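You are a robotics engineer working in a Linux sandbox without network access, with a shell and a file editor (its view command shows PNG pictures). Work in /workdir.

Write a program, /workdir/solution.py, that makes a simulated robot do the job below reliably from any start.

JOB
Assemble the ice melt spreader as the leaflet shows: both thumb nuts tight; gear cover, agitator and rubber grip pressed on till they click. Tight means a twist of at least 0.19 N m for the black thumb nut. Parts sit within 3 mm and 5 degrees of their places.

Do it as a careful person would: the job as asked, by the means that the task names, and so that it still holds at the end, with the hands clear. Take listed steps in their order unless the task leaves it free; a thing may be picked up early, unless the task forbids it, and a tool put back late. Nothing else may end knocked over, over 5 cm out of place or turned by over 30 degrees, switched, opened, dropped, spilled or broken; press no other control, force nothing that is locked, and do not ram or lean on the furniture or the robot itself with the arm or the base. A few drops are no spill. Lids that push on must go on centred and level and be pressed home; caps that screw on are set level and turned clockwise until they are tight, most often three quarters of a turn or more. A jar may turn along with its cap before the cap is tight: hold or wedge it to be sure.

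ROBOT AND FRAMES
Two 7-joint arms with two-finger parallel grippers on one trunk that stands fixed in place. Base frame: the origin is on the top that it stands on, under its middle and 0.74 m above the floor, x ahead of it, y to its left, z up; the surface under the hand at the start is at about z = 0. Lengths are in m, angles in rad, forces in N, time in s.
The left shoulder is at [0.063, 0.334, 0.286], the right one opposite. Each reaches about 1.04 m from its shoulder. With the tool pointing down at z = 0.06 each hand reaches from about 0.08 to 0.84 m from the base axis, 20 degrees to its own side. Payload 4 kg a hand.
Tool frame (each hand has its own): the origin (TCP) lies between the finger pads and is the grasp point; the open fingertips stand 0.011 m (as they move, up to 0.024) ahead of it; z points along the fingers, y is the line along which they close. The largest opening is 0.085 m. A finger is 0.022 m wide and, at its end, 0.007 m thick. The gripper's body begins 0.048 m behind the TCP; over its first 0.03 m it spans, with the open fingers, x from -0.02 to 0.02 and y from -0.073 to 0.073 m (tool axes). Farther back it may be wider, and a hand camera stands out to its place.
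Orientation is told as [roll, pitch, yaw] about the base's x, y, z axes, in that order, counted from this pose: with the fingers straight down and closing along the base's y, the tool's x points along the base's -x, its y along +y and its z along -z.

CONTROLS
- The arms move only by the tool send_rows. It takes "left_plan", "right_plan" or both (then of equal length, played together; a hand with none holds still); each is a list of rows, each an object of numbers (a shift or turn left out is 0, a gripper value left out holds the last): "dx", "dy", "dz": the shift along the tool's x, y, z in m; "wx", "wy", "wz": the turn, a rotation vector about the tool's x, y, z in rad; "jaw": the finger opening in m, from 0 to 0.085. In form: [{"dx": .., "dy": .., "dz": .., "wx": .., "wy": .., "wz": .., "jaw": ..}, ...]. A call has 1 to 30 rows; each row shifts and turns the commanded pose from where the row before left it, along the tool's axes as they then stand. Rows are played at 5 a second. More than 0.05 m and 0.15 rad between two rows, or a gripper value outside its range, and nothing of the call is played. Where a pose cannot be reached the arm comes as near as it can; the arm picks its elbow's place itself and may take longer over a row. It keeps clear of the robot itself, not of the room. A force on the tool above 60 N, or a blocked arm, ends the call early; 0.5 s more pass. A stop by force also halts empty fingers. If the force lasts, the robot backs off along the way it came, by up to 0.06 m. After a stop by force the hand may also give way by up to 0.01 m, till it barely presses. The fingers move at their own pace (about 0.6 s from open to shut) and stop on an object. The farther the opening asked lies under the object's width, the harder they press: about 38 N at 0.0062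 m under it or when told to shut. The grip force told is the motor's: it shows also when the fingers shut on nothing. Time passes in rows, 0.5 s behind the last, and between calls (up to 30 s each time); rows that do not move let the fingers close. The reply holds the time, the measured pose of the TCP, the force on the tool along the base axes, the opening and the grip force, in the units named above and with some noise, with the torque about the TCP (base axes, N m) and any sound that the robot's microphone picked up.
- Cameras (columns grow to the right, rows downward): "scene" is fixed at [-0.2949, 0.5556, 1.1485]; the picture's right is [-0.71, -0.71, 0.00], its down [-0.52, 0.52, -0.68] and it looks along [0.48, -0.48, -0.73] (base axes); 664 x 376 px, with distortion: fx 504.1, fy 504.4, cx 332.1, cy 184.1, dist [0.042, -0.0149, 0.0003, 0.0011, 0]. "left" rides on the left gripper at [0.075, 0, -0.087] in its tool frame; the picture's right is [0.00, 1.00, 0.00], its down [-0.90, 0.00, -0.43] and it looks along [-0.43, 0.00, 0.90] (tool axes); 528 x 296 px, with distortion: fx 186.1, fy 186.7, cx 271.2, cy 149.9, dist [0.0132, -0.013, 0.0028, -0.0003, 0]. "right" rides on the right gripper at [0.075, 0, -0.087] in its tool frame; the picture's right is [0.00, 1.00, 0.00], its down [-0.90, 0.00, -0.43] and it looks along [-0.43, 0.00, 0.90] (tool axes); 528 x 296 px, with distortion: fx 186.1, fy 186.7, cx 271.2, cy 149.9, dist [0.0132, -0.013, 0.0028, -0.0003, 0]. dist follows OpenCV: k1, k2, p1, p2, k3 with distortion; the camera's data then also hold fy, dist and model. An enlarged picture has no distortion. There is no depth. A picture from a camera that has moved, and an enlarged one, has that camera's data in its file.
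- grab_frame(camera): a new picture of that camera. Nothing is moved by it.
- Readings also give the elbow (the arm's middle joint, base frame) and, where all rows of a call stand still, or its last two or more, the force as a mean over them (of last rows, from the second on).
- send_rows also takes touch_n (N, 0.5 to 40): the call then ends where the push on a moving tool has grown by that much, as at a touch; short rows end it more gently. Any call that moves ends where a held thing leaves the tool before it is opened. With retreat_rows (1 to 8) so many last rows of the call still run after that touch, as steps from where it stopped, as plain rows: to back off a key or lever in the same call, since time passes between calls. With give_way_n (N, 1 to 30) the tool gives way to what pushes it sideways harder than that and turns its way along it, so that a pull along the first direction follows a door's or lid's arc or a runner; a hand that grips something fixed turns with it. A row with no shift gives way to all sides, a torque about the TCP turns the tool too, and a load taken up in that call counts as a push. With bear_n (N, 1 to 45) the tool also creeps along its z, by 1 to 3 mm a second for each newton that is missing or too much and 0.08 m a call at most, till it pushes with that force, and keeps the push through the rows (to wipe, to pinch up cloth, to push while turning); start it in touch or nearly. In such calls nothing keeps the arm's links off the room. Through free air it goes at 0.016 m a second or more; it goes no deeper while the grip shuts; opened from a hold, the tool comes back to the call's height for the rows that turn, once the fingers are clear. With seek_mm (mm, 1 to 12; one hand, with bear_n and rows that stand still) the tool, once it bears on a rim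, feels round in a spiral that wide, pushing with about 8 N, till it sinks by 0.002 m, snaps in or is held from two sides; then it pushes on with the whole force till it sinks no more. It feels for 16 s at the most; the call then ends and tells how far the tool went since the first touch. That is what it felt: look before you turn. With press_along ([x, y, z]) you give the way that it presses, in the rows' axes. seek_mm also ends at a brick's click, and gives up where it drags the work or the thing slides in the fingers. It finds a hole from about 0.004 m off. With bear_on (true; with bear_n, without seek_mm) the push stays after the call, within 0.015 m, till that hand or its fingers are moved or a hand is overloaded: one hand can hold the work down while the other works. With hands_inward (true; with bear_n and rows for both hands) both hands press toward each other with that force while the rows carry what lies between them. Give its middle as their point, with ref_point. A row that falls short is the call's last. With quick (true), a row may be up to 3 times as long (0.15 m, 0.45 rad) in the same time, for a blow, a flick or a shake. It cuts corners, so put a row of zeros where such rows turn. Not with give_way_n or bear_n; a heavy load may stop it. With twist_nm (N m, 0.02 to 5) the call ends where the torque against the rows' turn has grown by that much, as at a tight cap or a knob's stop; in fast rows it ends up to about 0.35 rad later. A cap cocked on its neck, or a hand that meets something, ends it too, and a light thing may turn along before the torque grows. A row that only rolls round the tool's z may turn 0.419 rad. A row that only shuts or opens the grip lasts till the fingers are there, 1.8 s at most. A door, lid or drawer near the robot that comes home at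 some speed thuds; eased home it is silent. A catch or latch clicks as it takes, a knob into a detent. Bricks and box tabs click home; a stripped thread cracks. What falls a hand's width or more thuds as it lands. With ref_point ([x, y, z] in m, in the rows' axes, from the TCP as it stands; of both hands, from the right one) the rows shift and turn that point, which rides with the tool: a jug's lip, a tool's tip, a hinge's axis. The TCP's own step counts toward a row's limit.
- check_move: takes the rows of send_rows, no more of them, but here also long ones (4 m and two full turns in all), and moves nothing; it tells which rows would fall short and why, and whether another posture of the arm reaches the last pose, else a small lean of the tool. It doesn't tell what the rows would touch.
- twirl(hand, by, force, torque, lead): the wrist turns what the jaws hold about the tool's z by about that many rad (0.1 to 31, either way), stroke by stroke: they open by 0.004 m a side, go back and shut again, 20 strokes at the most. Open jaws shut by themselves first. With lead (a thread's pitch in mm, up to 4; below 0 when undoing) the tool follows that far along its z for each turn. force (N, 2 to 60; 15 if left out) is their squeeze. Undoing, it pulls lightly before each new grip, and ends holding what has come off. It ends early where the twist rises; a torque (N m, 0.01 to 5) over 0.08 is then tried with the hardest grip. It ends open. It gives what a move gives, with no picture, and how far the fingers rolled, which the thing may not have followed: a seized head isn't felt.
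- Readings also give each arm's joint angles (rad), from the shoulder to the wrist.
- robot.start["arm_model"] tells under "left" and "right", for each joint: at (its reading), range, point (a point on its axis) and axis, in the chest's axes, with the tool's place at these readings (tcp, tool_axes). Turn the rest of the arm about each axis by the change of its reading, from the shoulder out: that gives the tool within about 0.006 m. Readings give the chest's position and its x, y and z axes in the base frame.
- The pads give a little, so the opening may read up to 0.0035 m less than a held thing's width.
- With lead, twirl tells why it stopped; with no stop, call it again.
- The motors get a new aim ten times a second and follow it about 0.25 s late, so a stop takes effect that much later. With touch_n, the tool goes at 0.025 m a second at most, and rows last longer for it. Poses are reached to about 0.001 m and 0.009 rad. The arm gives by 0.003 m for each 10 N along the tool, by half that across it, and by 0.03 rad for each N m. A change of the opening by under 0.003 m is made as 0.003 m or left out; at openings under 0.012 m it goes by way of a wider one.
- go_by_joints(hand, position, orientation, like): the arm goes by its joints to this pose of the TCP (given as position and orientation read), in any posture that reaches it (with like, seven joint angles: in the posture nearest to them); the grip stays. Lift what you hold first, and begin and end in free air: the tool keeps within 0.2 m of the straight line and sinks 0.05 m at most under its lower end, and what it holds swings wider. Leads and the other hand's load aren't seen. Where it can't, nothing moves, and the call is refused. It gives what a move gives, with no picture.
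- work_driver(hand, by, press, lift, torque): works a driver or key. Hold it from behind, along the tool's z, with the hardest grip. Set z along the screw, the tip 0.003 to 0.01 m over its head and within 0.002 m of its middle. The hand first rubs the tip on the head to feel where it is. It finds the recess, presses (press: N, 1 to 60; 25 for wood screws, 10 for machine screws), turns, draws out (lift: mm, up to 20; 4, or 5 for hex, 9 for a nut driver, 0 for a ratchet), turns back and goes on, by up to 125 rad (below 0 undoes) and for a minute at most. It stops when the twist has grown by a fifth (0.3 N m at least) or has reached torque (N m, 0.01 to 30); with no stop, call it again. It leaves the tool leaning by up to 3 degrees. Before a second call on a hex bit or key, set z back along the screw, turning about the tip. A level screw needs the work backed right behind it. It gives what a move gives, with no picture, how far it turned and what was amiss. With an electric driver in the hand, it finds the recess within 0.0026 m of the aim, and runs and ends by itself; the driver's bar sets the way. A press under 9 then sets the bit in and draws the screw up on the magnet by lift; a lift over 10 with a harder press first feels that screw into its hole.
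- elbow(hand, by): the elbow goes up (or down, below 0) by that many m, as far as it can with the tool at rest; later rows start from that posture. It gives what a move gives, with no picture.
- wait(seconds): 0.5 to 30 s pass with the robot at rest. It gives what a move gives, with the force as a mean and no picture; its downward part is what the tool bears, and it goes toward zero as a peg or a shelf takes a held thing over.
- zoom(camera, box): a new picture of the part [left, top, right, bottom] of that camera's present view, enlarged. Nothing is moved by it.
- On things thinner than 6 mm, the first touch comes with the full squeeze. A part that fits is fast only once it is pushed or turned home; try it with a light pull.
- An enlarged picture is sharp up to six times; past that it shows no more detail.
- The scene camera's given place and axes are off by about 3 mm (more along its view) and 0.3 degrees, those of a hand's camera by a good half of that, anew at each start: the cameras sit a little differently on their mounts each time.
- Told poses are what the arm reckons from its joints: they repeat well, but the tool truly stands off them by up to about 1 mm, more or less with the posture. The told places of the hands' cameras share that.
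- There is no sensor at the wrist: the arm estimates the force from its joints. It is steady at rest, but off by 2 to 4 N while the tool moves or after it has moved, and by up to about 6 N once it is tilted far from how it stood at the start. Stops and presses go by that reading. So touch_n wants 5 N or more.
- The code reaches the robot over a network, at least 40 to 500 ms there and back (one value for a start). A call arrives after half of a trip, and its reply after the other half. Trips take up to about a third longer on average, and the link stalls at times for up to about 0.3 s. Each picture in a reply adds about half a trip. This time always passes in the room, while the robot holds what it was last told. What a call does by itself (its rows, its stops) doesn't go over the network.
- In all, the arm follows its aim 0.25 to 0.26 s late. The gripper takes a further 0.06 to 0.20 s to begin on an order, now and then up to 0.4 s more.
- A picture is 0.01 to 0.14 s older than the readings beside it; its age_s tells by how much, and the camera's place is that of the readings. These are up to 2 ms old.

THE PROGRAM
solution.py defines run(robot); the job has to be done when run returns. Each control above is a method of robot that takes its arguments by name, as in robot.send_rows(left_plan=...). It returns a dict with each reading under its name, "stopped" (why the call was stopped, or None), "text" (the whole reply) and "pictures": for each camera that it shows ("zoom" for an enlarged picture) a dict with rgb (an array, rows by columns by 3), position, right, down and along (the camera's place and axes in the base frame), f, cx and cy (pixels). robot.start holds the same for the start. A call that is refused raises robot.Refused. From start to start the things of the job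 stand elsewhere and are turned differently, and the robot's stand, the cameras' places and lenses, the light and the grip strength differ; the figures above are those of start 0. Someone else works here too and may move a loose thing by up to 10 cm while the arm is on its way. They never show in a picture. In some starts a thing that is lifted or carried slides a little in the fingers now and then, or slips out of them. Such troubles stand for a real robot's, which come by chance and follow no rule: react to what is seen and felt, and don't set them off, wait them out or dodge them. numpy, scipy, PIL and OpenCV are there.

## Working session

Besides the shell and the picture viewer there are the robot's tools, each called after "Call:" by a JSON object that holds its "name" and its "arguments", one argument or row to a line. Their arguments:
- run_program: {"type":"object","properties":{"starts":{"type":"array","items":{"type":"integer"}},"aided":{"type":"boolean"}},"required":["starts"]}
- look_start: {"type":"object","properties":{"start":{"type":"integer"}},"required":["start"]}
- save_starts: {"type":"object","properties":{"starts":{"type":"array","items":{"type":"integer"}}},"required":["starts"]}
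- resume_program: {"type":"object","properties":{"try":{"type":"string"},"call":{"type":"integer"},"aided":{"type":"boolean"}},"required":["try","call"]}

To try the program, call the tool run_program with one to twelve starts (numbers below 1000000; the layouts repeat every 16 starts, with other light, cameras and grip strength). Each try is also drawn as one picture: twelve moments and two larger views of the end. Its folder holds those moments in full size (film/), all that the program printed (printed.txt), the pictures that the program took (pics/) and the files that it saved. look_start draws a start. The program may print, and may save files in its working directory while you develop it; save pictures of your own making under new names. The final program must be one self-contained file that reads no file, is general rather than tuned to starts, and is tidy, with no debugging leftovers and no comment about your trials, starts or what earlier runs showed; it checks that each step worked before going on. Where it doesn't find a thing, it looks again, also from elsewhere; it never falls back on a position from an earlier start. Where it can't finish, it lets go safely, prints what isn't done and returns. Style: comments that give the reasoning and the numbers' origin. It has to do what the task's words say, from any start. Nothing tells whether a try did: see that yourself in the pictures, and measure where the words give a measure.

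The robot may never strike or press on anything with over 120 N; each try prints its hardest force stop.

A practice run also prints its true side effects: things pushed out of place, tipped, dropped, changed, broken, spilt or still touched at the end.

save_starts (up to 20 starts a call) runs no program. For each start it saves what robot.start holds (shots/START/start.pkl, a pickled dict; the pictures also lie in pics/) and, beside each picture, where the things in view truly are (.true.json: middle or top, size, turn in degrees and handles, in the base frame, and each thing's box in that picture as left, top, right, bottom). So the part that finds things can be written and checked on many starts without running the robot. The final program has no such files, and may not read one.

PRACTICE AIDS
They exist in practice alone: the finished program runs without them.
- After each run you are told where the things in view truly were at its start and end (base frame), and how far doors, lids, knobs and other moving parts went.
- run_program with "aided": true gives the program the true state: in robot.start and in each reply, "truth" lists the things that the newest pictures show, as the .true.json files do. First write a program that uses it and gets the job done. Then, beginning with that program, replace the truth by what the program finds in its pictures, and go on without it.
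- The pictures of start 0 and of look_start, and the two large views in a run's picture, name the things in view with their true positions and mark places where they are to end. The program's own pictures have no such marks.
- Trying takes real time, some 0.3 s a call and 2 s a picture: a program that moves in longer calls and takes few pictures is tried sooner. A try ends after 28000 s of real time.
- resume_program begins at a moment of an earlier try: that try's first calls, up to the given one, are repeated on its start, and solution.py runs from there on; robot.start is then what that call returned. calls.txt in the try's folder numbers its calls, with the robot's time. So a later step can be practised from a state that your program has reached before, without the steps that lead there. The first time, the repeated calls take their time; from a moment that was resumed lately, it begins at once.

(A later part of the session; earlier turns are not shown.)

```bash
cd /workdir && cat src/f_table.py && cat src/b_parts.py
```

```text
# ---------------------------------------------------------------- how each part is taken

PAD = 11 * MM       # half the width of a finger
HOVER = 0.09        # the hand's height over a grasp when it takes its first close look


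# The tool's pose in the part's frame, the width between the fingers, how poor a choice it is, and
# whether the part can be put in with it or only carried.
Grasp = collections.namedtuple('Grasp', 'pose width cost fits')


def pinch(tilt, width, tips):
    """The tool's pose on a vertical hub at the origin, leaning by tilt degrees about the line along
    which the fingers close, with their lowest corner at the height tips (mm)."""
    T = turn(y=tilt * DEG) @ DOWN
    tip, side = fingertip(width), -np.sign(T[2, 0])
    contact, corner = apply(T, [(side * PAD * abs(np.sin(tilt * DEG)), 0, tip - 5 * MM), (side * PAD, 0, tip)])
    return shift(-contact[0], 0, tips * MM - corner[2]) @ T


def crosswise(tilt, side, width, depth, along, corner=0):
    """The tool's pose across a part that lies with its x axis down. The fingers lean by tilt degrees
    toward the part's -z end and reach depth mm below its axis; their ends lie at z = along mm, or with
    corner = -1 the corner nearer that end does."""
    T = turn(y=(90 + tilt) * DEG) @ turn(z=np.pi * (side < 0))
    ends = apply(T, [(side * PAD, 0, fingertip(width)), (-side * PAD, 0, fingertip(width))])
    at = ends[0] if corner else (ends[:, 0].max(), 0, ends[ends[:, 0].argmax(), 2] if abs(tilt) > 20 else ends[:, 2].mean())
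    return shift(*(np.array([depth, 0, along]) * MM - at)) @ T


def round_place(z0, z1, width):
    """A place to pinch: points midway between the fingers, so spaced that ten of them make a firm hold,
    the direction in which the fingers close (None: any way across the z axis), and the width."""
    return np.arange(z0 + 0.5, z1)[:, None] * MM * UP, None, width * MM


def flat_place(xs, ys, zs, direction, width, T=np.eye(4)):
    return apply(T, np.array(list(itertools.product(xs, ys, zs))) * MM), T[:3, :3] @ direction, width * MM


class Loose(Thing):
    """A thing that stands loose on the table. It has this colour, and it looks the same again after a
    turn by period degrees (0: after any turn)."""

    plain = 0.72        # the share of its edges that tells it from anything else on the table
    play = (0.7 * MM, 0.004)        # the doubt in its height and its lean while it lies as usual

    def __init__(self, name, shape, colour, period):
        super().__init__(name, shape)
        self.colour, self.period = colour, period * DEG
        self.lost = True                # it has to be looked for; its last pose tells where to begin
        self.fallen = False             # it may lie any way up
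        self.fitted = None              # its pose in the body's frame once it is mounted there
        self.lead = 0.0                 # by what share of its edges its pose has beaten the look-alike

    def mark(self):
        """The points that enclose what has its colour."""
        return self.outline

    def rests(self):
        """The ways in which it may lie on the table, as poses at the origin."""
        return [np.eye(4)]

    def spins(self, rest):
        """Headings to try for it, so close that none of its points moves by over 8 mm between two."""
        period = self.period if lean(rest) < 0.1 else 2 * np.pi
        step = 15 * DEG if self.fallen else min(8 * MM / self.radius, 15 * DEG)
        return np.linspace(0, period, 1 + int(period / step), endpoint=False)

    def freedom(self):
        """How far a fit may move it from a fair guess."""
        height, tilt = (1.5 * MM, 0.05) if self.fallen else self.play
        return 3 * MM, 3 * MM, height, tilt, tilt, 0.1

    def fit_frame(self, T):
        return shift(*self.centre(T))

    def opening(self, grasp):
        """How far the fingers are opened to take it; within the assembly there is little room."""
        return min(grasp.width + (18 if self.fitted is None else 9) * MM, WIDE)

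    def twin(self, T):
        """Another pose in which it looks much like it does at T, if there is one."""
        return None


class Body(Loose):
    placed = False      # whether it has been pushed to a better stand, or needs none
    plain = 0.68        # it has many edges, so chance matches fewer of them

    def twin(self, T):
        return T @ turn(z=np.pi)

    def grasps(self):
        """It can be pushed over the table by the gearbox's flat sides."""
        return [Grasp(shift(x * MM) @ turn(z=yaw) @ pinch(tilt, 68 * MM, 38), 68 * MM, abs(tilt) / 15 + abs(x) / 20, False)
                for x in (-6, 0, 6) for yaw in (0, np.pi) for tilt in (0, 12, -12, 24, -24)]


class Part(Loose):
    """A part that stands on the table and is taken from above by a round hub.

    seat is its pose in the body's frame. width is the hub's, tips the fingertips' height on the part,
    and guides the heights above its seat at which it meets a shaft, post or rim (all in millimetres)."""

    stands = True
    swing = 0.0         # how far the hand rolls to and fro at the seat
    tilts = (0, 15, -15, 30, -30, 45, -45)

    def __init__(self, name, shape, colour, period, seat, width, tips, guides, clicks=False, on_spindle=False):
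        super().__init__(name, shape, colour, period)
        self.seat, self.clicks, self.on_spindle = seat, clicks, on_spindle
        self.width, self.tips, self.guides = width * MM, tips, np.array(guides) * MM
        self.clicked = False

    def is_on(self):
        """Whether it is so far on that it is only to be set right, since pulling might lift the body."""
        height = np.inf if self.fitted is None else self.fitted[2, 3] - self.seat[2, 3]
        return self.clicked or height < (self.guides[-1] - 1.5 * MM if self.clicks else 5 * MM)

    def usable(self, hold):
        """Whether it can be put in while it has this pose in the tool frame."""
        return True

    def grasps(self):
        return [Grasp(turn(z=yaw) @ pinch(tilt, self.width, self.tips), self.width, abs(tilt) / 15, True)
                for tilt in self.tilts for yaw in np.arange(24) * 15 * DEG]

    def seats(self):
        """The poses in the body's frame that all count as its seat."""
        return [self.seat @ turn(z=a) for a in np.arange(0, 2 * np.pi - 1e-6, self.period or 15 * DEG)]

    def lying(self, T):
        """Its pose when it lies as usual on the bare table, at the place and heading of T."""
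        return upright(*T[:2, 3], heading(T))

    def squeezed(self, direction, width):
        """Its shape between fingers that close along this direction and stand so far apart."""
        return self.shape

    # -- after a fall

    def fall(self):
        self.lost, self.fallen, self.fitted, self.pose = True, True, None, self.lying(self.pose)

    def resting(self, tilt, spin=0.0):
        """The pose at the origin in which it touches the table, with this lean and this roll."""
        T = turn(y=tilt) @ turn(z=spin)
        return raised(T, -apply(T, self.corners)[:, 2].min())

    def tumbles(self):
        """Poses in which it touches the table, about 15 degrees apart."""
        return [self.resting(tilt, spin) for tilt in np.arange(13) * 15 * DEG
                for spin in np.linspace(0, self.period, max(1, round(self.period * np.sin(tilt) / (15 * DEG))), endpoint=False)]

    def tipped(self, T):
        """By what angle it is tipped from lying as usual, at the pose T."""
        usual = self.lying(T)
        return np.arccos(min(T[2, :3] @ usual[2, :3], 1)) if self.period else abs(lean(T) - lean(usual))

    def bulk(self):
        """Points spread evenly through its solids."""
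        points = np.random.default_rng(0).uniform(self.corners.min(0), self.corners.max(0), (20000, 3))
        return points[self.shape.distance(points) == 0][:1000]

    def outcome(self, T):
        """By what angle it ends tipped if it is let go at the pose T, and topples till its middle lies lowest."""
        up, arms = T[2, :3], self.bulk.mean(0) - self.corners
        for _ in range(40):
            tries = unit(up + grid(0.06, 0.03, np.eye(3)))
            up = tries[(arms @ tries.T).max(0).argmin()]
        return round(self.tipped(self.resting(np.arccos(up[2]), np.arctan2(up[1], -up[0]))), 1)

    def stages(self, T):
        """The ways to put it down from the pose T, the best first: as usual, part of the way there (leaning
        so little that it tips upright, or on its side), and lastly just as it is."""
        spins = [roll(T), *np.arange(0, 2 * np.pi, np.pi / (2 if self.period else 4))]
        sides = [self.resting(tilt * DEG, spin) for tilt in (30, 55, 90) for spin in spins]
        nearer = [side for side in sides if max(self.tipped(side), self.outcome(side)) < self.tipped(T) - 0.3]
        return [self.lying(T), *sorted(nearer, key=self.outcome), self.resting(lean(T), roll(T))]

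    def places(self):
        return [round_place(0, self.corners[:, 2].max() / MM, self.width / MM)]

    def turning(self, A, B):
        """Grasps that suit it both at the pose A and at the pose B. The fingers close along a line that
        is nearly level at both, and the hand leans by about half of the turn at each, 66 degrees at most."""
        downs, found = -np.array([A[2, :3], B[2, :3]]), []
        around = [turn(z=roll(A) + angle)[1, :3] for angle in np.arange(24) * 15 * DEG]
        for points, direction, width in self.places():
            for y in around if direction is None else (direction, -direction):
                skew, middle = np.abs(downs @ y).max(), unit(np.cross(y, np.cross(downs.sum(0), y)))
                for angle in (0, 12, -12, 24, -24) if skew < 0.45 else ():
                    z = apply(turn(*y * angle * DEG), middle)
                    tilt = np.arccos(min(1, (downs @ z).min()))
                    if tilt < 66 * DEG:
                        axes = pose(np.c_[np.cross(y, z), y, z])
                        found += self.pinches(Grasp(axes, width, tilt / (30 * DEG) + 5 * skew, False), points, downs)
        return found

    def pinches(self, grasp, points, downs):
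        """The grasp, shifted to where it holds these points best, or nothing. With each of the directions
        in downs pointing down, the fingers stay off the table and the hand comes down clear of the part."""
        local, half = points @ grasp.pose[:3, :3], self.opening(grasp) / 2
        tips = local.mean(0) + grid(np.ptp(local, axis=0).max() / 2 + 18 * MM, 2 * MM, np.eye(3)[::2])
        across, behind = local[:, 0] - tips[:, :1], tips[:, 2:] - local[:, 2]
        held = (np.abs(across) < PAD - MM) & (behind > MM) & (behind < 30 * MM)
        count = held.sum(1)
        # The best hold has its points in the middle of the pads, 8 mm behind their ends.
        astray = np.hypot((across * held).sum(1), ((behind - 8 * MM) * held).sum(1)) / np.maximum(count, 1)
        costs = 3 * np.maximum(1 - count / min(10, len(points)), 0) + astray / (15 * MM)
        own = downs @ grasp.pose[:3, :3]
        room = (self.corners @ downs.T).max(0) - tips @ own.T - np.abs(own) @ (PAD, half + 8 * MM, 0)
        good = np.flatnonzero((room.min(1) > 1.5 * MM) & (count >= min(4, len(points))))
        shut, wide = hand_balls(round(grasp.width + 6 * MM, 3)), hand_balls(round(2 * half, 3))
        for i in good[np.argsort(costs[good])]:
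            T = grasp.pose @ shift(*tips[i] - fingertip(grasp.width) * UP)
            # The higher the hand, the less well does it know where the part is.
            way = [(shut, T, 1.5 * MM)] + [(wide, shift(*-down * height) @ T, min(1.5 * MM + 0.1 * height, 4 * MM))
                                           for height in np.arange(0, HOVER, 8 * MM) for down in downs]
            if all((self.shape.distance(apply(at, balls[:, :3])) - balls[:, 3]).min() > least for balls, at, least in way):
                return [grasp._replace(pose=T, cost=grasp.cost + costs[i])]
        return []


class Spindle(Part):
    """It cannot stand by itself. Once it has left its holder, it goes in straight from where it lies."""

    def fall(self):
        self.set_shape(spindle_shape((10, 19)))
        self.plain, self.play = 0.62, (0.7 * MM, 0.01)      # bare steel mirrors the table
        super().fall()

    def lying(self, T):
        """It lies on its gear and on its upper end."""
        return upright(*T[:2, 3], bearing(T)) @ self.resting(94.5 * DEG, roll(T))

    def places(self):
        return [round_place(z - 8, z + 8, 8) for z in (50, 70, 90)]

    def grasps(self):
        if lean(self.pose) < 1:
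            return super().grasps()
        return self.turning(self.pose, self.pose) + [grasp._replace(fits=True) for grasp in self.turning(self.pose, np.eye(4))]


class Cover(Part):
    """Its boss twists in the fingers at the first touch, and the skirt fits within a degree only. So it
    is taken across its flat sides, by a hand that leans out of the spindle's way."""

    def grasps(self):
        sides = [Grasp(shift(x * MM) @ turn(z=yaw) @ pinch(tilt, 68 * MM, 9), 68 * MM, abs(x - 5) / 15 + abs(tilt) / 40, True)
                 for x in (-9, -3, 3, 9, 15, 21) for yaw in (0, np.pi) for tilt in (12, -12, 20, -20, 28, -28, 36, -36)]
        return sides + [grasp._replace(cost=grasp.cost + 5) for grasp in super().grasps()]

    def places(self):
        heights = range(2, 25, 4)
        return [flat_place(range(-8, 22, 4), [0], heights, (0, 1, 0), 68), round_place(27, 36, 22),
                flat_place([7.2], [-18, -14, -10, 10, 14, 18], heights, (1, 0, 0), 72.4)]

    def twin(self, T):
        return nudge(T, (0, 0, 0, 0, 0, np.pi), T @ shift(*self.middle))


class Nut(Part):
    """The wrist can turn it only if the fingers stand along its axis."""

    plain = 0.62        # its knurled rim is no clean edge
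    swing = 1.2

    def grasps(self):
        return [grasp._replace(fits=grasp.cost == 0) for grasp in super().grasps()]

    def is_on(self):
        return self.fitted is not None and self.fitted[2, 3] - self.seat[2, 3] < self.guides[0] + 2 * MM

    def usable(self, hold):
        return lean(hold @ DOWN) < 4 * DEG and norm(hold[:2, 3]) < 2.5 * MM


class FlowDisc(Part):
    def places(self):
        return [round_place(0, 3, 50), round_place(3, 19, 16.6)]


class Agitator(Part):
    def places(self):
        return [round_place(8, 18, 16.8), flat_place([0], [0], range(1, 8), (1, 0, 0), 44)]


class Hopper(Part):
    """It is wider than the jaws open, so they pinch the wall of its rim."""

    def grasps(self):
        return [Grasp(turn(z=yaw) @ shift(y=side * 60.5 * MM) @ pinch(tilt, self.width, self.tips), self.width, abs(tilt) / 15, True)
                for tilt in self.tilts[:5] for side in (-1, 1) for yaw in np.arange(24) * 15 * DEG]

    def places(self):
        return [round_place(0, 14, 64)] + [flat_place([0], [60.5], np.arange(62, 80, 1.5), (0, 1, 0), 3, turn(z=a))
                                           for a in np.arange(24) * 15 * DEG]


class Crank(Part):
    """It is taken by the flat sides of its arm: anywhere else the hand would meet the body's posts."""

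    play = (1.5 * MM, 0.05)
    stands = False

    def mark(self):
        return self.outline[self.outline[:, 2] > 68 * MM]       # only its knob is red

    def rests(self):
        return [self.lying(turn(y=90 * DEG)), shift(z=50 * MM) @ turn(y=90 * DEG)]

    def lying(self, T):
        """Out of its rest it lies on its gear and its knob, and its axle rises by 21 degrees."""
        return upright(*T[:2, 3], bearing(T), 18.5 * MM) @ turn(y=69 * DEG)

    def grasps(self):
        # With side 1 the camera looks down on the gear. The pad's corner stays 3 mm off the fork.
        found = [Grasp(crosswise(tilt, side, self.width, 14, 58.5, -1), self.width, abs(tilt - 20) / 15 + 1.5 * (side < 0), True)
                 for tilt in (0, 10, 20, 30, 40) for side in (1, -1)]
        # Just to move it, the round sleeve on its axle allows the hand to lean any way.
        return found + [Grasp(turn(z=spin * DEG) @ crosswise(tilt, side, self.width, 10, 37), self.width,
                              1 + abs(tilt - 20) / 20 + abs(spin) / 20, False)
                        for tilt in (-25, -10, 5, 20, 35, 50) for side in (1, -1) for spin in (0, -18, 18, -35, 35)]

    def places(self):
        gear = grid(18 * MM, 2.5 * MM) + 2.75 * MM * UP
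        return [round_place(27, 46, 14.5), (gear, UP, 5.5 * MM)]


class Grip(Part):
    """It lies on its side (its x axis down) and has to stand, so the tool leans halfway at both ends."""

    play = (0.7 * MM, 0.01)
    stands = False

    def rests(self):
        return [self.lying(turn(y=90 * DEG))]

    def lying(self, T):
        return upright(*T[:2, 3], bearing(T), 14.5 * MM) @ turn(y=90 * DEG)

    def twin(self, T):
        return nudge(T, (0, 0, 0, np.pi, 0, 0), T @ shift(*self.middle))

    def squeezed(self, direction, width):
        """The hollow rubber goes oval over its whole length."""
        return Group([(self.shape, pose(np.eye(3) - (1 - width / (29.4 * MM)) * np.outer(direction, direction)))])

    def grasps(self):
        return [Grasp(turn(z=spin * DEG) @ crosswise(tilt, side, self.width, 5.5 if spin else 11.5, along), self.width,
                      abs(tilt - 45) / 20 + (60 - along) / 30 + abs(spin) / 15 + 0.5 * (side < 0), tilt > 20 and along > 40)
                for tilt in (45, 35, 55, 25, 10, -10, -30) for along in (60, 45, 28) for side in (1, -1)
                for spin in (0, -15, 15)]


def part_list():
    """The parts in the leaflet's order."""

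    def at(z, xy=(0, 0)):
        return shift(xy[0] * MM, xy[1] * MM, z * MM)

    return [
        Spindle('gear spindle', spindle_shape(), 'plain', 30, at(25.2), 8, 92, [9.8]),
        Crank('gear crank', crank_shape(), 'red', 360, at(50, (15.25, 0)) @ turn(y=90 * DEG), 14.5, 0, [8]),
        Cover('gear cover', cover_shape(), 'plain', 360, at(50), 22, 27.8, [68.5, 6], clicks=True, on_spindle=True),
        Part('spinner disc', spinner_shape(), 'orange', 90, at(86), 20, 12.5, [56.5], on_spindle=True),
        Part('hopper deck', deck_shape(), 'plain', 180, at(110), 57, 6.5, [32, 12], on_spindle=True),
        *[Nut('black thumb nut', nut_shape(), 'plain', 0, at(114, stud), 25, 3, [8]) for stud in STUDS],
        FlowDisc('flow disc', flow_disc_shape(), 'yellow', 180, at(114), 16.6, 8, [28], on_spindle=True),
        Agitator('agitator', agitator_shape(), 'red', 180, at(133), 16.8, 9, [9], clicks=True, on_spindle=True),
        Grip('rubber grip', grip_shape(), 'plain', 0, at(28, GRIP_POST), 28, 0, [83], clicks=True),
        Hopper('hopper', hopper_shape(), 'blue', 0, at(114), 3, 65, [13]),
        Part('lump sieve', sieve_shape(), 'mesh', 30, at(172), 16, 9, [22]),
    ]


# ---------------------------------------------------------------- the parts
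# Sizes in millimetres, measured on the parts. The body's origin is on the table under the spindle's
# bushing; its x axis points to the crank. A part that stands has its origin at its foot.

POSTS = [(-52, -40), (-52, 40), (52, -40), (52, 40)]
STUDS = [(-52, -40), (52, 40)]
GRIP_POST = (-104, 0)


def body_shape():
    s = Shape(2.5).box(-63, 71, -49, 49, 1, 21).box(-123, -63, -18, 18, 1, 21)
    for at in POSTS:
        s.tube(5.8, 50, 110, at).tube(6.5, 21, 50, at, wall=False).ring(5.8, 110, at)
        if at in STUDS:
            s.tube(4, 110, 121, at).ring(4, 120.8, at).ring(3.1, 122, at)
        else:
            s.tube(3.8, 110, 116.5, at).ring(3.8, 116.4, at)
    s.tube(8.8, 30, 109, GRIP_POST).ring(7, 111.3, GRIP_POST)
    # The gearbox's walls and the fork, each with a notch for the crank's axle.
    for y in (-1, 1):
        s.box(-26, 40, 27 * y, 31 * y, 21, 56).box(35.5, 40, 4.5 * y, 31 * y, 21, 56)
        s.box(65.3, 70.4, 4.5 * y, 10 * y, 21, 56).loop(65.3, 70.4, 4.6 * y, 10 * y, 56)
        s.line((35.4, 7 * y, 55.8), (35.4, 26 * y, 55.8)).line((39.8, 7 * y, 55.8), (39.8, 30 * y, 55.8))
        s.line((-22, 27 * y, 55.8), (35, 27 * y, 55.8)).line((-26, 31 * y, 55.4), (39, 31 * y, 55.4))
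    s.box(-26, -22.5, -31, 31, 21, 56).box(35.5, 40, -5, 5, 21, 46).box(65.3, 70.4, -5, 5, 21, 46)
    s.line((-22.5, -26, 55.8), (-22.5, 26, 55.8)).line((-26.2, -30, 55.8), (-26.2, 30, 55.8))
    return s.tube(7.8, 21, 35, hole=4.6, wall=False).ring(7.8, 35).ring(5.3, 35)


def spindle_shape(faces=(19,)):
    """The teeth are outlined on these faces of the gear; the lower one shows only while the spindle lies."""
    s = Shape(2.0).tube(3.95, 19, 114).tube(3.95, 0, 10).tube(10, 10, 19, wall=False).ring(3.9, 19.2)
    s.tube(3.95, 114, 117, top=2.8, wall=False).ring(4, 114).ring(2.8, 117)
    s.spacing = 0.8 * max(len(faces), 1)
    s.teeth(12, 9.9, 12.6, faces)
    return s.ring(3.9, 0).tube(11.5, 10, 19, wall=False) if len(faces) > 1 else s


def crank_shape():
    """z runs along the axle from the gear's outer face, x along the arm to the knob."""
    s = Shape(1.5).tube(19.8, 0, 5.1, wall=False).tube(4, 5.5, 62)
    s.tube(6.9, 14, 19).ring(6.9, 14).ring(6.9, 19).tube(6.9, 26, 47).ring(6.7, 26).ring(6.7, 46.8)
    s.box(-5.5, 41, -5.4, 5.4, 62, 66).line((-5.5, -4, 63), (-5.5, 4, 63))
    for y, z in itertools.product((-5.3, 5.3), (62.4, 65.6)):
        s.line((-4, y, z), (28, y, z))
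    return s.tube(7.6, 69, 88, (36, 0)).tube(7.6, 88, 91, (36, 0), top=5.6).ring(5.6, 91, (36, 0))


def cover_shape():
    """Its origin lies under the boss; the slot for the crank's axle is on +x."""
    s = Shape(2.0).box(-29, 43.4, -34, 34, 24, 26).loop(-29, 43.4, -34, 34, 25.8, 2).loop(-29, 43.4, -34, 34, 0, 2)
    s.box(-29, -27, -34, 34, 0, 26).box(41.4, 43.4, -34, 34, 0, 26)
    s.box(-29, 43.4, 32, 34, 0, 26).box(-29, 43.4, -34, -32, 0, 26)
    for x, y in itertools.product((-28.8, 43.2), (-33.8, 33.8)):
        s.line((x, y, 1), (x, y, 25))
    return s.tube(10.9, 26, 36, hole=4.5).ring(10.8, 35.8).ring(4.8, 35.8)


def spinner_shape():
    s = Shape(2.0).tube(44, 0, 2.5, wall=False).ring(44, 2.3)
    s.tube(10, 2.5, 22, hole=4.3).ring(9.9, 21.8).ring(4.3, 22)
    s.box(-43.5, 43.5, -1, 1, 2, 10.5).box(-1, 1, -43.5, 43.5, 2, 10.5)
    for a, b in itertools.product((-1, 1), (-1, 1)):
        s.line((12 * a, b, 10.5), (43 * a, b, 10.5)).line((b, 12 * a, 10.5), (b, 43 * a, 10.5))
    return s


def deck_shape():
    s = Shape(2.5).box(-62, 62, -50, 50, 0, 4).loop(-62, 62, -50, 50, 3.8, 8)
    s.tube(28.5, 4, 17, hole=26).ring(28.6, 16.8).ring(26, 16.8).ring(4.8, 4.2)
    for at in POSTS:
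        s.ring(4.55, 4.2, at)
    return s


def nut_shape():
    """The brass insert shows from below only."""
    return Shape(1.0).tube(12.4, 0, 15, hole=4).ring(12.4, 14.8).ring(4.3, 15).ring(12.1, 0).ring(7.6, 0).ring(4, 0)


def flow_disc_shape():
    s = Shape(1.5).tube(25, 0, 3, wall=False).ring(25.1, 2.8).ring(4.85, 3, (0, 17)).ring(4.85, 3, (0, -17))
    return s.tube(8.3, 3, 19, hole=4.3).ring(8.3, 18.8).ring(4.5, 19)


def agitator_shape():
    """Its bore shows from below only."""
    s = Shape(1.0).tube(8.4, 0, 18).ring(8.1, 17.7).ring(8.4, 0.3).ring(4.2, 0).box(-22, 22, -1.5, 1.5, 0.5, 7.2)
    for a, y, z in itertools.product((-1, 1), (-1.5, 1.5), (0.8, 7.1)):
        s.line((10 * a, y, z), (21.5 * a, y, z)).line((22 * a, 0, z), (22 * a, y, z))
    return s


def grip_shape():
    """Its origin is the middle of the open end."""
    s = Shape(2.0).tube(14.7, 0, 86.2, hole=10).tube(14.3, 86.2, 89.5, top=11.6)
    return s.ring(14.4, 0).ring(10, 0).ring(14.3, 86.2).ring(11.6, 89.4)


def hopper_shape():
    s = Shape(3.0).tube(32, 0, 14, hole=29.3).tube(32, 14, 54.5, hole=29.3, top=62).tube(62, 54.5, 80, hole=59)
    return s.ring(61.9, 79.9).ring(58.9, 80).ring(58.6, 58.2).ring(53.8, 58).ring(32.1, 0).ring(29.4, 0)


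def sieve_shape():
    s = Shape(3.0).tube(58, 0, 3, hole=53, wall=False).tube(8, 4, 24).ring(7.8, 23.8)
    for r in (58.1, 52.7, 42.9, 40.9, 31.9, 30, 20.8):
        s.ring(r, 3.6)
    for a, side in itertools.product(np.arange(12) * np.pi / 6, (-1, 1)):
        s.line(*apply(turn(z=a), [(22, side, 3.6), (52, side, 3.6)]))
    return s


def holder_shape():
    s = Shape(2.0).box(-28, 28, -28, 28, 0, 15).loop(-27.8, 27.8, -27.8, 27.8, 14.8, 2).loop(-28, 28, -28, 28, 0, 2)
    for x, y in itertools.product((-27.8, 27.8), repeat=2):
        s.line((x, y, 1), (x, y, 14))
    return s


def rest_shape():
    """The crank's axle lies along x in the notches of the two uprights."""
    s = Shape(2.0).box(-27, 27, -26, 26, 0, 4).loop(-27, 27, -26, 26, 4, 1)
    for x, y in itertools.product((-9, 21.3), (-1, 1)):
        s.box(x - 2.3, x + 2.3, 5 * y, 16 * y, 4, 54).box(x - 2.3, x + 2.3, 0, 5 * y, 4, 46)
        s.loop(x - 2.3, x + 2.3, 5.5 * y, 16 * y, 54).line((x - 2.3, 16 * y, 6), (x - 2.3, 16 * y, 53))
        s.line((x + 2.3, 16 * y, 6), (x + 2.3, 16 * y, 53))
    return s


def leaflet_shape():
    """The leaflet's board leans back along +x; it is filled with steps that stay just behind its face."""
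    s = Shape(12.0).line((-95, -210, 3), (-95, 210, 3)).line((48, -210, 264), (48, 210, 264))
    for x in np.arange(-92, 50, 10):
        s.box(x, 97, -208, 208, 0, (x + 95) * 1.8)
    return s.line((-95, -210, 3), (48, -210, 264)).line((-95, 210, 3), (48, 210, 264))


def trunk_shape():
    """The robot's middle post, in the base frame: a foot, a plate and a pole that leans backward."""
    s = Shape().tube(54, 0, 60).box(-110, 55, -26, 26, 60, 112)
    for z in range(100, 900, 50):
        s.tube(28, z, z + 50, (-20 - 0.25 * (z - 75), 0))
    return s
```

```bash
cd /workdir && cat src/h_plan.py && cat dev/hooks.py && cat dev/off.py dev/t7.py dev/fl.sh dev/ed.py
```

```text
# ---------------------------------------------------------------- choosing hands and grasps

EASY, AWKWARD = 2.5, 3.5        # costs of a plan; a hand that leans by 30 degrees costs 2


class Planner(Table):
    """Finds the ways in which the parts can be moved without the hands touching anything else."""

    def __init__(self, robot):
        super().__init__(robot)
        self.passages = {}
        self.mishaps = collections.Counter()        # by hand and part; a hand that has failed costs more

    def over_seat(self, part, seat):
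        """How far above its seat a part hangs clear of all that stands under it."""
        own, below = apply(seat, part.outline), self.assembly(part).outline()
        near = cdist(below[:, :2], own[:, :2]).min(1) < 20 * MM
        return max(below[near, 2].max() - own[:, 2].min(), part.guides[0]) + 12 * MM

    def passage(self, hand, T, height, jaw, skip, swing=0.0):
        """A cost for going down to the tool pose T from this height above it, and for rolling to and fro
        there by swing; infinite without room."""
        key = (hand, skip, round(height, 3), round(jaw, 3), (np.round(T, 4) + 0.0).tobytes())
        if key not in self.passages:
            q = hand.arm.solve(T, 0.2)
            room = -1 if q is None else hand.line_clearance([raised(T, height), T], jaw, [skip])
            for angle in (swing, -swing) if swing and room >= 0 else ():
                room = min(room, *(hand.clearance(posture, jaw + 8 * MM, [skip], avoid=hand.other.shoulder)
                                   - (abs(posture[6]) > 2.7) for posture in hand.arm.rolled(q, angle)))
            self.passages[key] = np.inf if room < 0 else strain(hand, q) + max(0.0, 1 - room / 0.008)
        return self.passages[key]

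    def take_cost(self, hand, part, T, grasp):
        return self.passage(hand, T @ grasp.pose, HOVER, part.opening(grasp), part)

    def best_seat(self, hand, part, grasp):
        """Of the part's equal seats, the one that the hand reaches best with this grasp, and its cost."""
        height, jaw = self.over_seat(part, part.seat) + 5 * MM, grasp.width + 6 * MM
        return min(((self.passage(hand, self.body.pose @ seat @ grasp.pose, height, jaw, part, part.swing), seat)
                    for seat in part.seats()), key=FIRST)

    def nearest_seat(self, part):
        return min(part.seats(), key=lambda seat: norm(rotvec(inv(self.body.pose @ seat) @ part.pose)))

    def plan(self, part, T, limit=np.inf):
        """The cost, the hand and the grasp with which the part goes best to its seat, from the pose T if given."""
        best = (limit, None, None)
        for grasp, hand in itertools.product(sorted(part.grasps(), key=lambda grasp: grasp.cost), self.hands):
            cost = grasp.cost + self.mishaps[hand, part]
            if cost < best[0] and grasp.fits:
                cost += 0 if T is None else 0.5 * self.take_cost(hand, part, T, grasp)
                if cost < best[0]:
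                    best = min(best, (cost + self.best_seat(hand, part, grasp)[0], hand, grasp), key=FIRST)
        return best

    def free_spots(self, part):
        """Empty places on the table between the things on it, first those that both hands reach well."""
        known = [thing for thing in self.room.things if thing.pose is not None]
        table = hull([thing.centre()[:2] for thing in known] + [point[:2] for point in self.top(-0.1)])
        spots = []
        for x, y, _ in grid(0.36, 0.04) + (0.4, 0, 0):
            others = [thing for thing in known if thing is not part]
            room = min(thing.shape.distance(apply(inv(thing.pose), [(x, y, 0.01), (x, y, 0.1)])).min() for thing in others)
            if room > part.radius + 0.012 and cv2.pointPolygonTest(table, (x, y), False) > 0:
                spots.append((np.hypot(x - 0.4, y) - 3 * min(room - part.radius, 0.05), np.array([x, y, 0])))
        return [spot for _, spot in sorted(spots, key=FIRST)]

    def takes(self, part, T, grasps):
        """The few best ways (cost, hand, grasp) to take the part from the pose T."""
        takes = [(grasp.cost + self.mishaps[hand, part] + self.take_cost(hand, part, T, grasp), hand, grasp)
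                 for grasp in grasps for hand in self.hands]
        return sorted([take for take in takes if take[0] < np.inf], key=FIRST)[:6]

    def put_downs(self, part, takes, rest):
        """For each free spot, the ways (cost, hand, grasp, pose) to put the part down there after these
        takes, so that it lies as it does at the pose rest."""
        for spot in self.free_spots(part)[:25] if takes else []:
            options = []
            for angle in np.arange(12) * 30 * DEG:
                T = shift(*spot) @ turn(z=angle) @ shift(*-part.centre(rest) * (1, 1, 0)) @ rest
                options.append((*min(((c + self.take_cost(h, part, T, g), h, g) for c, h, g in takes), key=FIRST), T))
            yield sorted([option for option in options if option[0] < np.inf], key=FIRST)

    def detour(self, part, limit):
        """A hand, a grasp and a place to put the part down, from where it goes in at a cost below limit."""
        for options in self.put_downs(part, self.takes(part, part.pose, part.grasps()), part.lying(part.pose)):
            for _, hand, grasp, T in options[:12 if part.period or not part.stands else 1]:
                if self.plan(part, T, limit)[1]:
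                    return hand, grasp, T
        return None

    def righting(self, part):
        """A hand, a grasp and a place to put a fallen part down, so that it lies as usual or nearer to that.
        Where it doesn't yet, a hand has to have room for the next turn."""
        self.passages.clear()
        for rest in part.stages(part.pose):
            takes, final = self.takes(part, part.pose, part.turning(part.pose, rest)), part.outcome(rest) < 0.2
            onward = [] if final or not takes else [grasp for stage in part.stages(rest)[:-1] for grasp in part.turning(rest, stage)]
            for _, hand, grasp, T in itertools.chain.from_iterable(itertools.islice(self.put_downs(part, takes, rest), 8)):
                if final or self.takes(part, T, onward):
                    return hand, grasp, T
        part.fall()
        raise Trouble(f'no hand can right the {part.name}')

    def hardest(self, T, limit):
        """The highest cost of putting any part in, if the bare body stood at T."""
        home, poses, worst = self.body.pose, [part.pose for part in self.parts], 0
        self.body.pose = T
        self.passages.clear()
        for part in self.parts:
            worst = max(worst, self.plan(part, None, limit)[0]) if worst < limit else worst
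            part.fitted, part.pose = part.seat, T @ part.seat
        for part, before in zip(self.parts, poses):
            part.fitted, part.pose = None, before
        self.body.pose = home
        self.passages.clear()
        return worst

    def better_stand(self):
        """A hand, a grasp and a pose to push the bare body to, if it stands so close to an arm that a
        part is awkward to put in. The smallest push that helps is taken."""
        body, others = self.body, [thing for thing in self.known() if thing is not self.body]
        cost = self.hardest(body.pose, 9)
        if cost < AWKWARD:
            return None
        takes = [(grasp.cost + self.passage(hand, body.pose @ grasp.pose, HOVER, body.opening(grasp), None), hand, grasp)
                 for grasp in body.grasps() for hand in self.hands]
        pushes = itertools.product(grid(45 * MM, 15 * MM), np.array([0, -25, 25, -50, 50]) * DEG)
        best = None
        for offset, angle in sorted(pushes, key=lambda push: norm(push[0]) + 0.03 * abs(push[1])):
            T = shift(*offset) @ spun(body.pose, angle, body.centre())
            swept = np.vstack([apply(between(body.pose, T, share), body.outline) for share in (0.3, 0.6, 1)])
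            if cost > EASY and min(thing.shape.distance(apply(inv(thing.pose), swept)).min() for thing in others) > 10 * MM:
                effort, hand, grasp = min(((c + self.take_cost(h, body, T, g), h, g) for c, h, g in takes), key=FIRST)
                found = self.hardest(T, cost - 0.5) if effort < np.inf else cost
                if found < cost - 0.5:
                    cost, best = found, (hand, grasp, T)
        say('stand', cost, best and (best[0].name, f1((best[2] - body.pose)[:2, 3]), wrap(heading(best[2]) - heading(body.pose)) / DEG))  # DEV
        return best


import pickle, os, time, traceback
LOG = open('log.txt', 'w')
STATE = dict(calls=0, pics=0, truth={}, notes=0)
def say(*a):
    print(*a, file=LOG, flush=True)
def log(*a):
    print(*a, file=LOG, flush=True)
def f1(v, k=1/MM, n=1):
    return ' '.join(('%.' + str(n) + 'f') % (x * k) for x in np.ravel(v))
def trace(hand, control, arguments, reply):
    STATE['calls'] += 1; snapshot()
    if (control in ('zoom', 'grab_frame') or control == 'wait' and arguments['seconds'] == 0.5) and len(reply.get('heard', '')) == 0: return
    if control in ('zoom', 'grab_frame'): return print(f"  [{STATE['calls']}] picture heard {reply['heard']}", file=LOG, flush=True)
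    opts = {k: (np.round(v, 2).tolist() if isinstance(v, list) else v) for k, v in arguments.items() if not k.endswith('_plan') and k not in ('position', 'orientation', 'like', 'hand')}
    extra = {k: v for k, v in reply.items() if not k.startswith(('left_', 'right_', 'chest', 'left joints', 'right joints', 'stopped')) and k not in ('t', 'text', 'pictures', 'truth', 'stopped')}
    print(f"  [{STATE['calls']}] t{reply['t']:.0f} {hand.name[0]} {control} {opts or ''} p {f1(hand.tool[:3,3])} F {f1(hand.force,1,0)} Tz {reply[hand.name+'_torque'][2]:.2f} w {hand.width/MM:.1f} {str(reply['stopped'] or '').split('; the commanded')[0].replace('the force on the tool changed by as much as was asked', 'TOUCH')} {extra or ''}", file=LOG, flush=True)
def keep(view, picture):
    STATE['pics'] += 1
    view.number = STATE['pics']
def note(label, share, T, before, views, shape, others, point=(0, 0, 0), axes=np.eye(4)):
    STATE['notes'] += 1
    d = (apply(T, point) - apply(before, point)) @ axes[:3, :3]; r = rotvec(T @ inv(before)) @ axes[:3, :3]
    print(f"n{STATE['notes']} {label} s{share:.2f} d {f1(d)} r {f1(r, 1/DEG)}", file=LOG, flush=True)
    vs = [dict(rgb=cv2.imencode('.png', v.rgb)[1], pose=v.pose, f=v.f, centre=v.centre, screens=[(pack(s), t) for s, t in v.screens]) for v in views]
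    pickle.dump(dict(label=label, T=T, before=before, views=vs, shape=pack(shape), others=[(pack(s), t) for s, t in others], axes=axes), open(f"n{STATE['notes']}.pkl", 'wb'))
def pack(s):
    if isinstance(s, Group): return [(pack(m), T) for m, T, _ in s.members]
    return {k: v for k, v in s.__dict__.items() if 'tags' not in k}
def truth_pose(t):
    x, y, z = t['centre']; yaw = t['yaw'] * DEG; n = t['name']
    if n == 'spreader body': return upright(x, y, yaw) @ shift(.026)
    if n == 'gear cover': return upright(x, y, yaw) @ shift(-.0075)
    if n == 'gear spindle': return upright(x, y, yaw, .005)
    if n == 'rubber grip': return upright(x, y, yaw, .0145) @ turn(y=90 * DEG) @ shift(0, 0, -.045)
    if n == 'gear crank': return upright(x, y, yaw, z) @ turn(y=(90 - t['tilt']) * DEG) @ shift(-.0115, 0, -.046)
    if n == 'spreader leaflet': return upright(x, y, yaw + 90 * DEG)
    return upright(x, y, yaw)
def seed(bench, truth):
    truth = list(truth)
    for thing in bench.room.things:
        for t in truth:
            if t['name'] == thing.name and thing.pose is None:
                thing.pose = truth_pose(t); thing.lost = False; truth.remove(t); break
    L = bench.leaflet.pose
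    if L is not None:
        bench.room.wall = L @ shift(.12)
def load_truth(robot):
    """the layouts repeat, so the saved starts tell where things are"""
    import json, glob
    n = int(STATE.get('layout', -1))
    if 'truth' in robot.start: STATE['truth0'] = list(robot.start['truth'])
    else: return
    body = [t for t in STATE['truth0'] if t['name'] == 'spreader leaflet'][0]
    for f in glob.glob('/workdir/shots/*/pics/*.true.json'):
        ts = json.load(open(f))['things']
        if any(t['name'] == body['name'] and t['centre'] == body['centre'] for t in ts): STATE['truth0'] += ts
def against(thing, T):
    """error against the start truth, if there is any"""
    ts = [t for t in STATE.get('truth0', []) if t['name'] == thing.name]
    if not ts: return f1(thing.centre(T), n=0) + ' yaw %.0f' % (heading(T) / DEG)
    G = min(map(truth_pose, ts), key=lambda G: norm(thing.centre(G) - thing.centre(T)))
    r = rotvec(T @ inv(G)); p = getattr(thing, 'period', 2 * np.pi)
    a = wrap(r[2], p) if p else (np.arccos(np.clip(T[:3, 2] @ G[:3, 2], -1, 1)))
    return 'err ' + f1(thing.centre(T) - thing.centre(G), n=0) + ' yaw %.0f' % (a / DEG)
def stuck(h, wanted):
    load = h.held and (h.held, h.hold)
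    say('STUCK start %.1f goal %.1f' % tuple(h.clearance(q, h.width, load=load) / MM for q in (h.q, wanted[0])), 'spots', len(h.other.retreats([q for q in wanted if q is not None])), f1(h.q, 1, 2), '|', f1(wanted[0], 1, 2), '|', f1(h.other.q, 1, 2))
def snapshot():
    b = STATE.get('bench')
    if b is None: return
    if 'states' not in STATE:
        STATE['states'] = open('states.pkl', 'wb'); pickle.dump({k: v for k, v in b.robot.start.items()}, STATE['states'])
    s = dict(call=STATE['calls'], wall=b.room.wall, things=[(t.pose, getattr(t, 'fitted', None), t.margin) for t in b.room.things],
             hands=[(h.mount, h.held and b.parts.index(h.held), h.hold) for h in b.hands],
             more=dict(busy=b.hands.index(b.busy), pushed=b.body.placed, lost=[getattr(t, 'lost', None) for t in b.room.things], clicked=[p.clicked for p in b.parts],
                       hands=[(h.first_hold, h.grasp and tuple(h.grasp), h.jaw) for h in b.hands]))
    pickle.dump(s, STATE['states']); STATE['states'].flush()
class Shim:
    def __init__(self, robot, start): self._r, self.start = robot, start
    def __getattr__(self, k): return getattr(self._r, k)
def restore(robot, run, call=None):
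    if call is None:    # the last call that had ended by now
        import re
        call = max(int(m[1]) for m in re.finditer(r'\[(\d+)\] t(\d+) ', open(f'/workdir/runs/{run}/log.txt').read()) if int(m[2]) <= round(robot.start['t']))
    f = open(f'/workdir/runs/{run}/states.pkl', 'rb'); start = pickle.load(f); last = None
    while True:
        try: s = pickle.load(f)
        except EOFError: break
        last = s
        if s['call'] > call: break
    b = Bench(Shim(robot, start)); b.room.wall = last['wall']
    for t, (T, fitted, margin) in zip(b.room.things, last['things']):
        t.pose, t.margin, t.lost = T, margin, T is None
        if isinstance(t, Part): t.fitted = fitted
    r = robot.wait(seconds=0.5)
    for h, (mount, held, hold) in zip(b.hands, last['hands']):
        h.note(r); h.calibrated = True; h.mount, h.held, h.hold, h.aim, h.jaw = mount, None if held is None else b.parts[held], hold, h.tool, h.width
        if h.held: h.first_hold, h.grasp, h.jaw, b.busy = hold, Grasp(inv(hold), h.held.width, 0, True), max(h.width - 0.009, 0), h; h.note(r)
    m = last.get('more')
    if m:
        b.busy, b.body.placed = b.hands[m['busy']], True
        for t, lost in zip(b.room.things, m['lost']): t.lost = lost
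        for p, c in zip(b.parts, m['clicked']): p.clicked = c
        for h, (fh, g, jaw) in zip(b.hands, m['hands']): h.first_hold, h.grasp, h.jaw = fh, g and Grasp(*g), jaw
    else:
        for p in b.parts: p.clicked = p.clicks and p.fitted is not None
    if b.parts[1].fitted is not None: b.parts[0].set_shape(spindle_shape(faces=()))
    STATE['calls'] = call + 1; STATE['bench'] = b
    return b
def aim_camera(hand, point, azimuth, elevation, distance, roll=0.0):
    """tool pose whose camera looks at point"""
    d = -np.array([np.cos(azimuth) * np.cos(elevation), np.sin(azimuth) * np.cos(elevation), np.sin(elevation)])
    out = []
    for up in (1, -1):
        x = unit(np.cross(d, UP)) * up; y = np.cross(d, x)
        C = pose(np.c_[x, y, d], np.array(point) - d * distance) @ turn(x=roll)
        out.append(C @ inv(hand.mount))
    return out
def side_views(b, hand, point, azimuths, elevation, distance, border, shape, T, label='side'):
    views = []
    for a in azimuths:
        for G in [G for r in (0, 0.3, -0.3) for G in aim_camera(hand, point, a * DEG, elevation * DEG, distance, r)]:
            q = hand.arm.solve(G, 0.15)
            if q is None or hand.clearance(q, hand.width) < 0.015: continue
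            try: hand.travel(G)
            except Trouble as e: continue
            views.append(hand.look(point, border)); break
    note(label, 0, T, T, views, shape, ())
    say(label, len(views), 'views')
def brief(r):
    return {k: v for k, v in r.items() if not k.startswith(('left_', 'right_', 'chest')) and k not in ('text', 'pictures', 'truth')}
def dropped(hand, part, reply):
    b = STATE.get('bench')
    say('DROPPED', part.name, 'at', f1(part.centre(), n=0), 'from body', f1(apply(inv(b.body.pose), part.centre()), n=0), [f.name for f in traceback.extract_stack()[-7:-2]])
    for c in ('scene', hand.name):
        hand.robot.wait(seconds=1); STATE['calls'] += 2
        for t in hand.robot.grab_frame(camera=c).get('truth', []):
            if t['name'] == part.name: say('  LANDED', c, f1(t['centre'], n=0), 'tilt', t.get('tilt'), 'yaw', t['yaw'])
# offline: planning on the saved starts
import pickle,glob,sys,os,json,time
os.chdir('/tmp')
for _f in sorted(glob.glob('/workdir/src/[a-y]_*.py'))+['/workdir/dev/hooks.py']: exec(compile(open(_f).read(),_f,'exec'))
class Fake:
    Refused=KeyError
    def __init__(s,n): s.start=pickle.load(open(f'/workdir/shots/{n}/start.pkl','rb'))
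def truths(n):
    out=[]
    for c in ('scene','left','right'):
        for t in json.load(open(f'/workdir/shots/{n}/pics/000_{c}.true.json'))['things']:
            if not any(u['name']==t['name'] and u['centre']==t['centre'] for u in out): out.append(t)
    extra={4:[dict(name='agitator',centre=[0.045,-0.157,0.009],yaw=-93.0)]}.get(n,[])
    m=96+n+16*(n<4)
    for c in ('scene','left','right') if n<16 else []:
        for t in json.load(open(f'/workdir/shots/{m}/pics/000_{c}.true.json'))['things']+extra:
            if not any(u['name']==t['name'] and norm(np.array(u['centre'])-t['centre'])<0.01 for u in out): out.append(t)
    return out
def bench_at(n):
    b=Bench(Fake(n)); seed(b,truths(n)); return b
class Sim(Fake):
    """kinematic stand-in: moves succeed, pictures are not taken"""
    def attach(s,b):
        s.b=b; s.state={h.name:dict(q=h.q.copy(),T=h.tool.copy(),w=.085) for h in b.hands}; s.t=0; s.n=0; s.worst=(1,'')
    def reply(s,stopped=None):
        r=dict(t=s.t,stopped=stopped); s.n+=1
        for n,st in s.state.items():
            r.update({n+'_position':st['T'][:3,3],n+'_orientation':Rotation.from_matrix((st['T']@DOWN)[:3,:3]).as_euler('xyz'),n+'_joint angles':st['q'],n+'_width':st['w'],n+'_ft_force':[0,0,0],n+'_torque':[0,0,0]})
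        return r
    def wait(s,seconds): return s.reply()
    def twirl(s,**k): return dict(s.reply(),text='',**{'fingers rolled':3})
    def go_by_joints(s,hand,position,orientation,like):
        st=s.state[hand]; st['q']=np.array(like); st['T']=pose(Rotation.from_euler('xyz',orientation).as_matrix(),position)@DOWN
        return s.reply()
    def send_rows(s,**k):
        h=[h for h in s.b.hands if h.name+'_plan' in k][0]; st=s.state[h.name]
        for row in k[h.name+'_plan']:
            T=st['T']@shift(*[row.get(a,0) for a in ('dx','dy','dz')])@turn(*[row.get(a,0) for a in ('wx','wy','wz')])
            q=h.arm.solve(T,0.0)
            if q is None or np.abs(q-st['q']).max()>1.2: return s.reply()
            st['q'],st['T']=q,T
            if 'jaw' in row: st['w']=row['jaw']+(0.009 if row['jaw']<st['w']-0.015 and T[2,3]<0.11 and h.jaw<0.062 and s.b.__dict__.get('closing') else 0)
        return s.reply()
def sim_at(n):
    r=Sim(n); b=Bench(r); seed(b,truths(n)); r.attach(b); return b
exec(open('/workdir/dev/off.py').read())
for n in map(int, sys.argv[1:]):
    t=time.time(); b=bench_at(n)
    c=b.hardest(b.body.pose,9); p=b.better_stand()
    print(n,'hardest %.1f'%c, 'push' if p else '', '%.1f'%b.hardest(p[2],9) if p else '', '%.0fs'%(time.time()-t), flush=True)
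#!/bin/bash
# fl.sh RUNDIR : the log without calls and tracebacks
grep -vE '^  \[|^  File|^    |^Traceback|^$|scan s0|^During|^<run_path|LANDED scene' /workdir/runs/$1/log.txt | cut -c1-${W:-150} | sed 's/Traceback (most.*//'
def sub(f,a,b,n=1):
    f=f if '/' in f else [g for g in __import__('glob').glob('/workdir/src/'+f+'_*.py')][0]
    s=open(f).read(); assert s.count(a)>=1,(f,a); open(f,'w').write(s.replace(a,b) if n==0 else s.replace(a,b,n))
def between_marks(f,a,b,new):
    f=f if '/' in f else [g for g in __import__('glob').glob('/workdir/src/'+f+'_*.py')][0]
    s=open(f).read(); i=s.index(a); j=s.index(b,i) if b else len(s); open(f,'w').write(s[:i]+new+s[j:])
```

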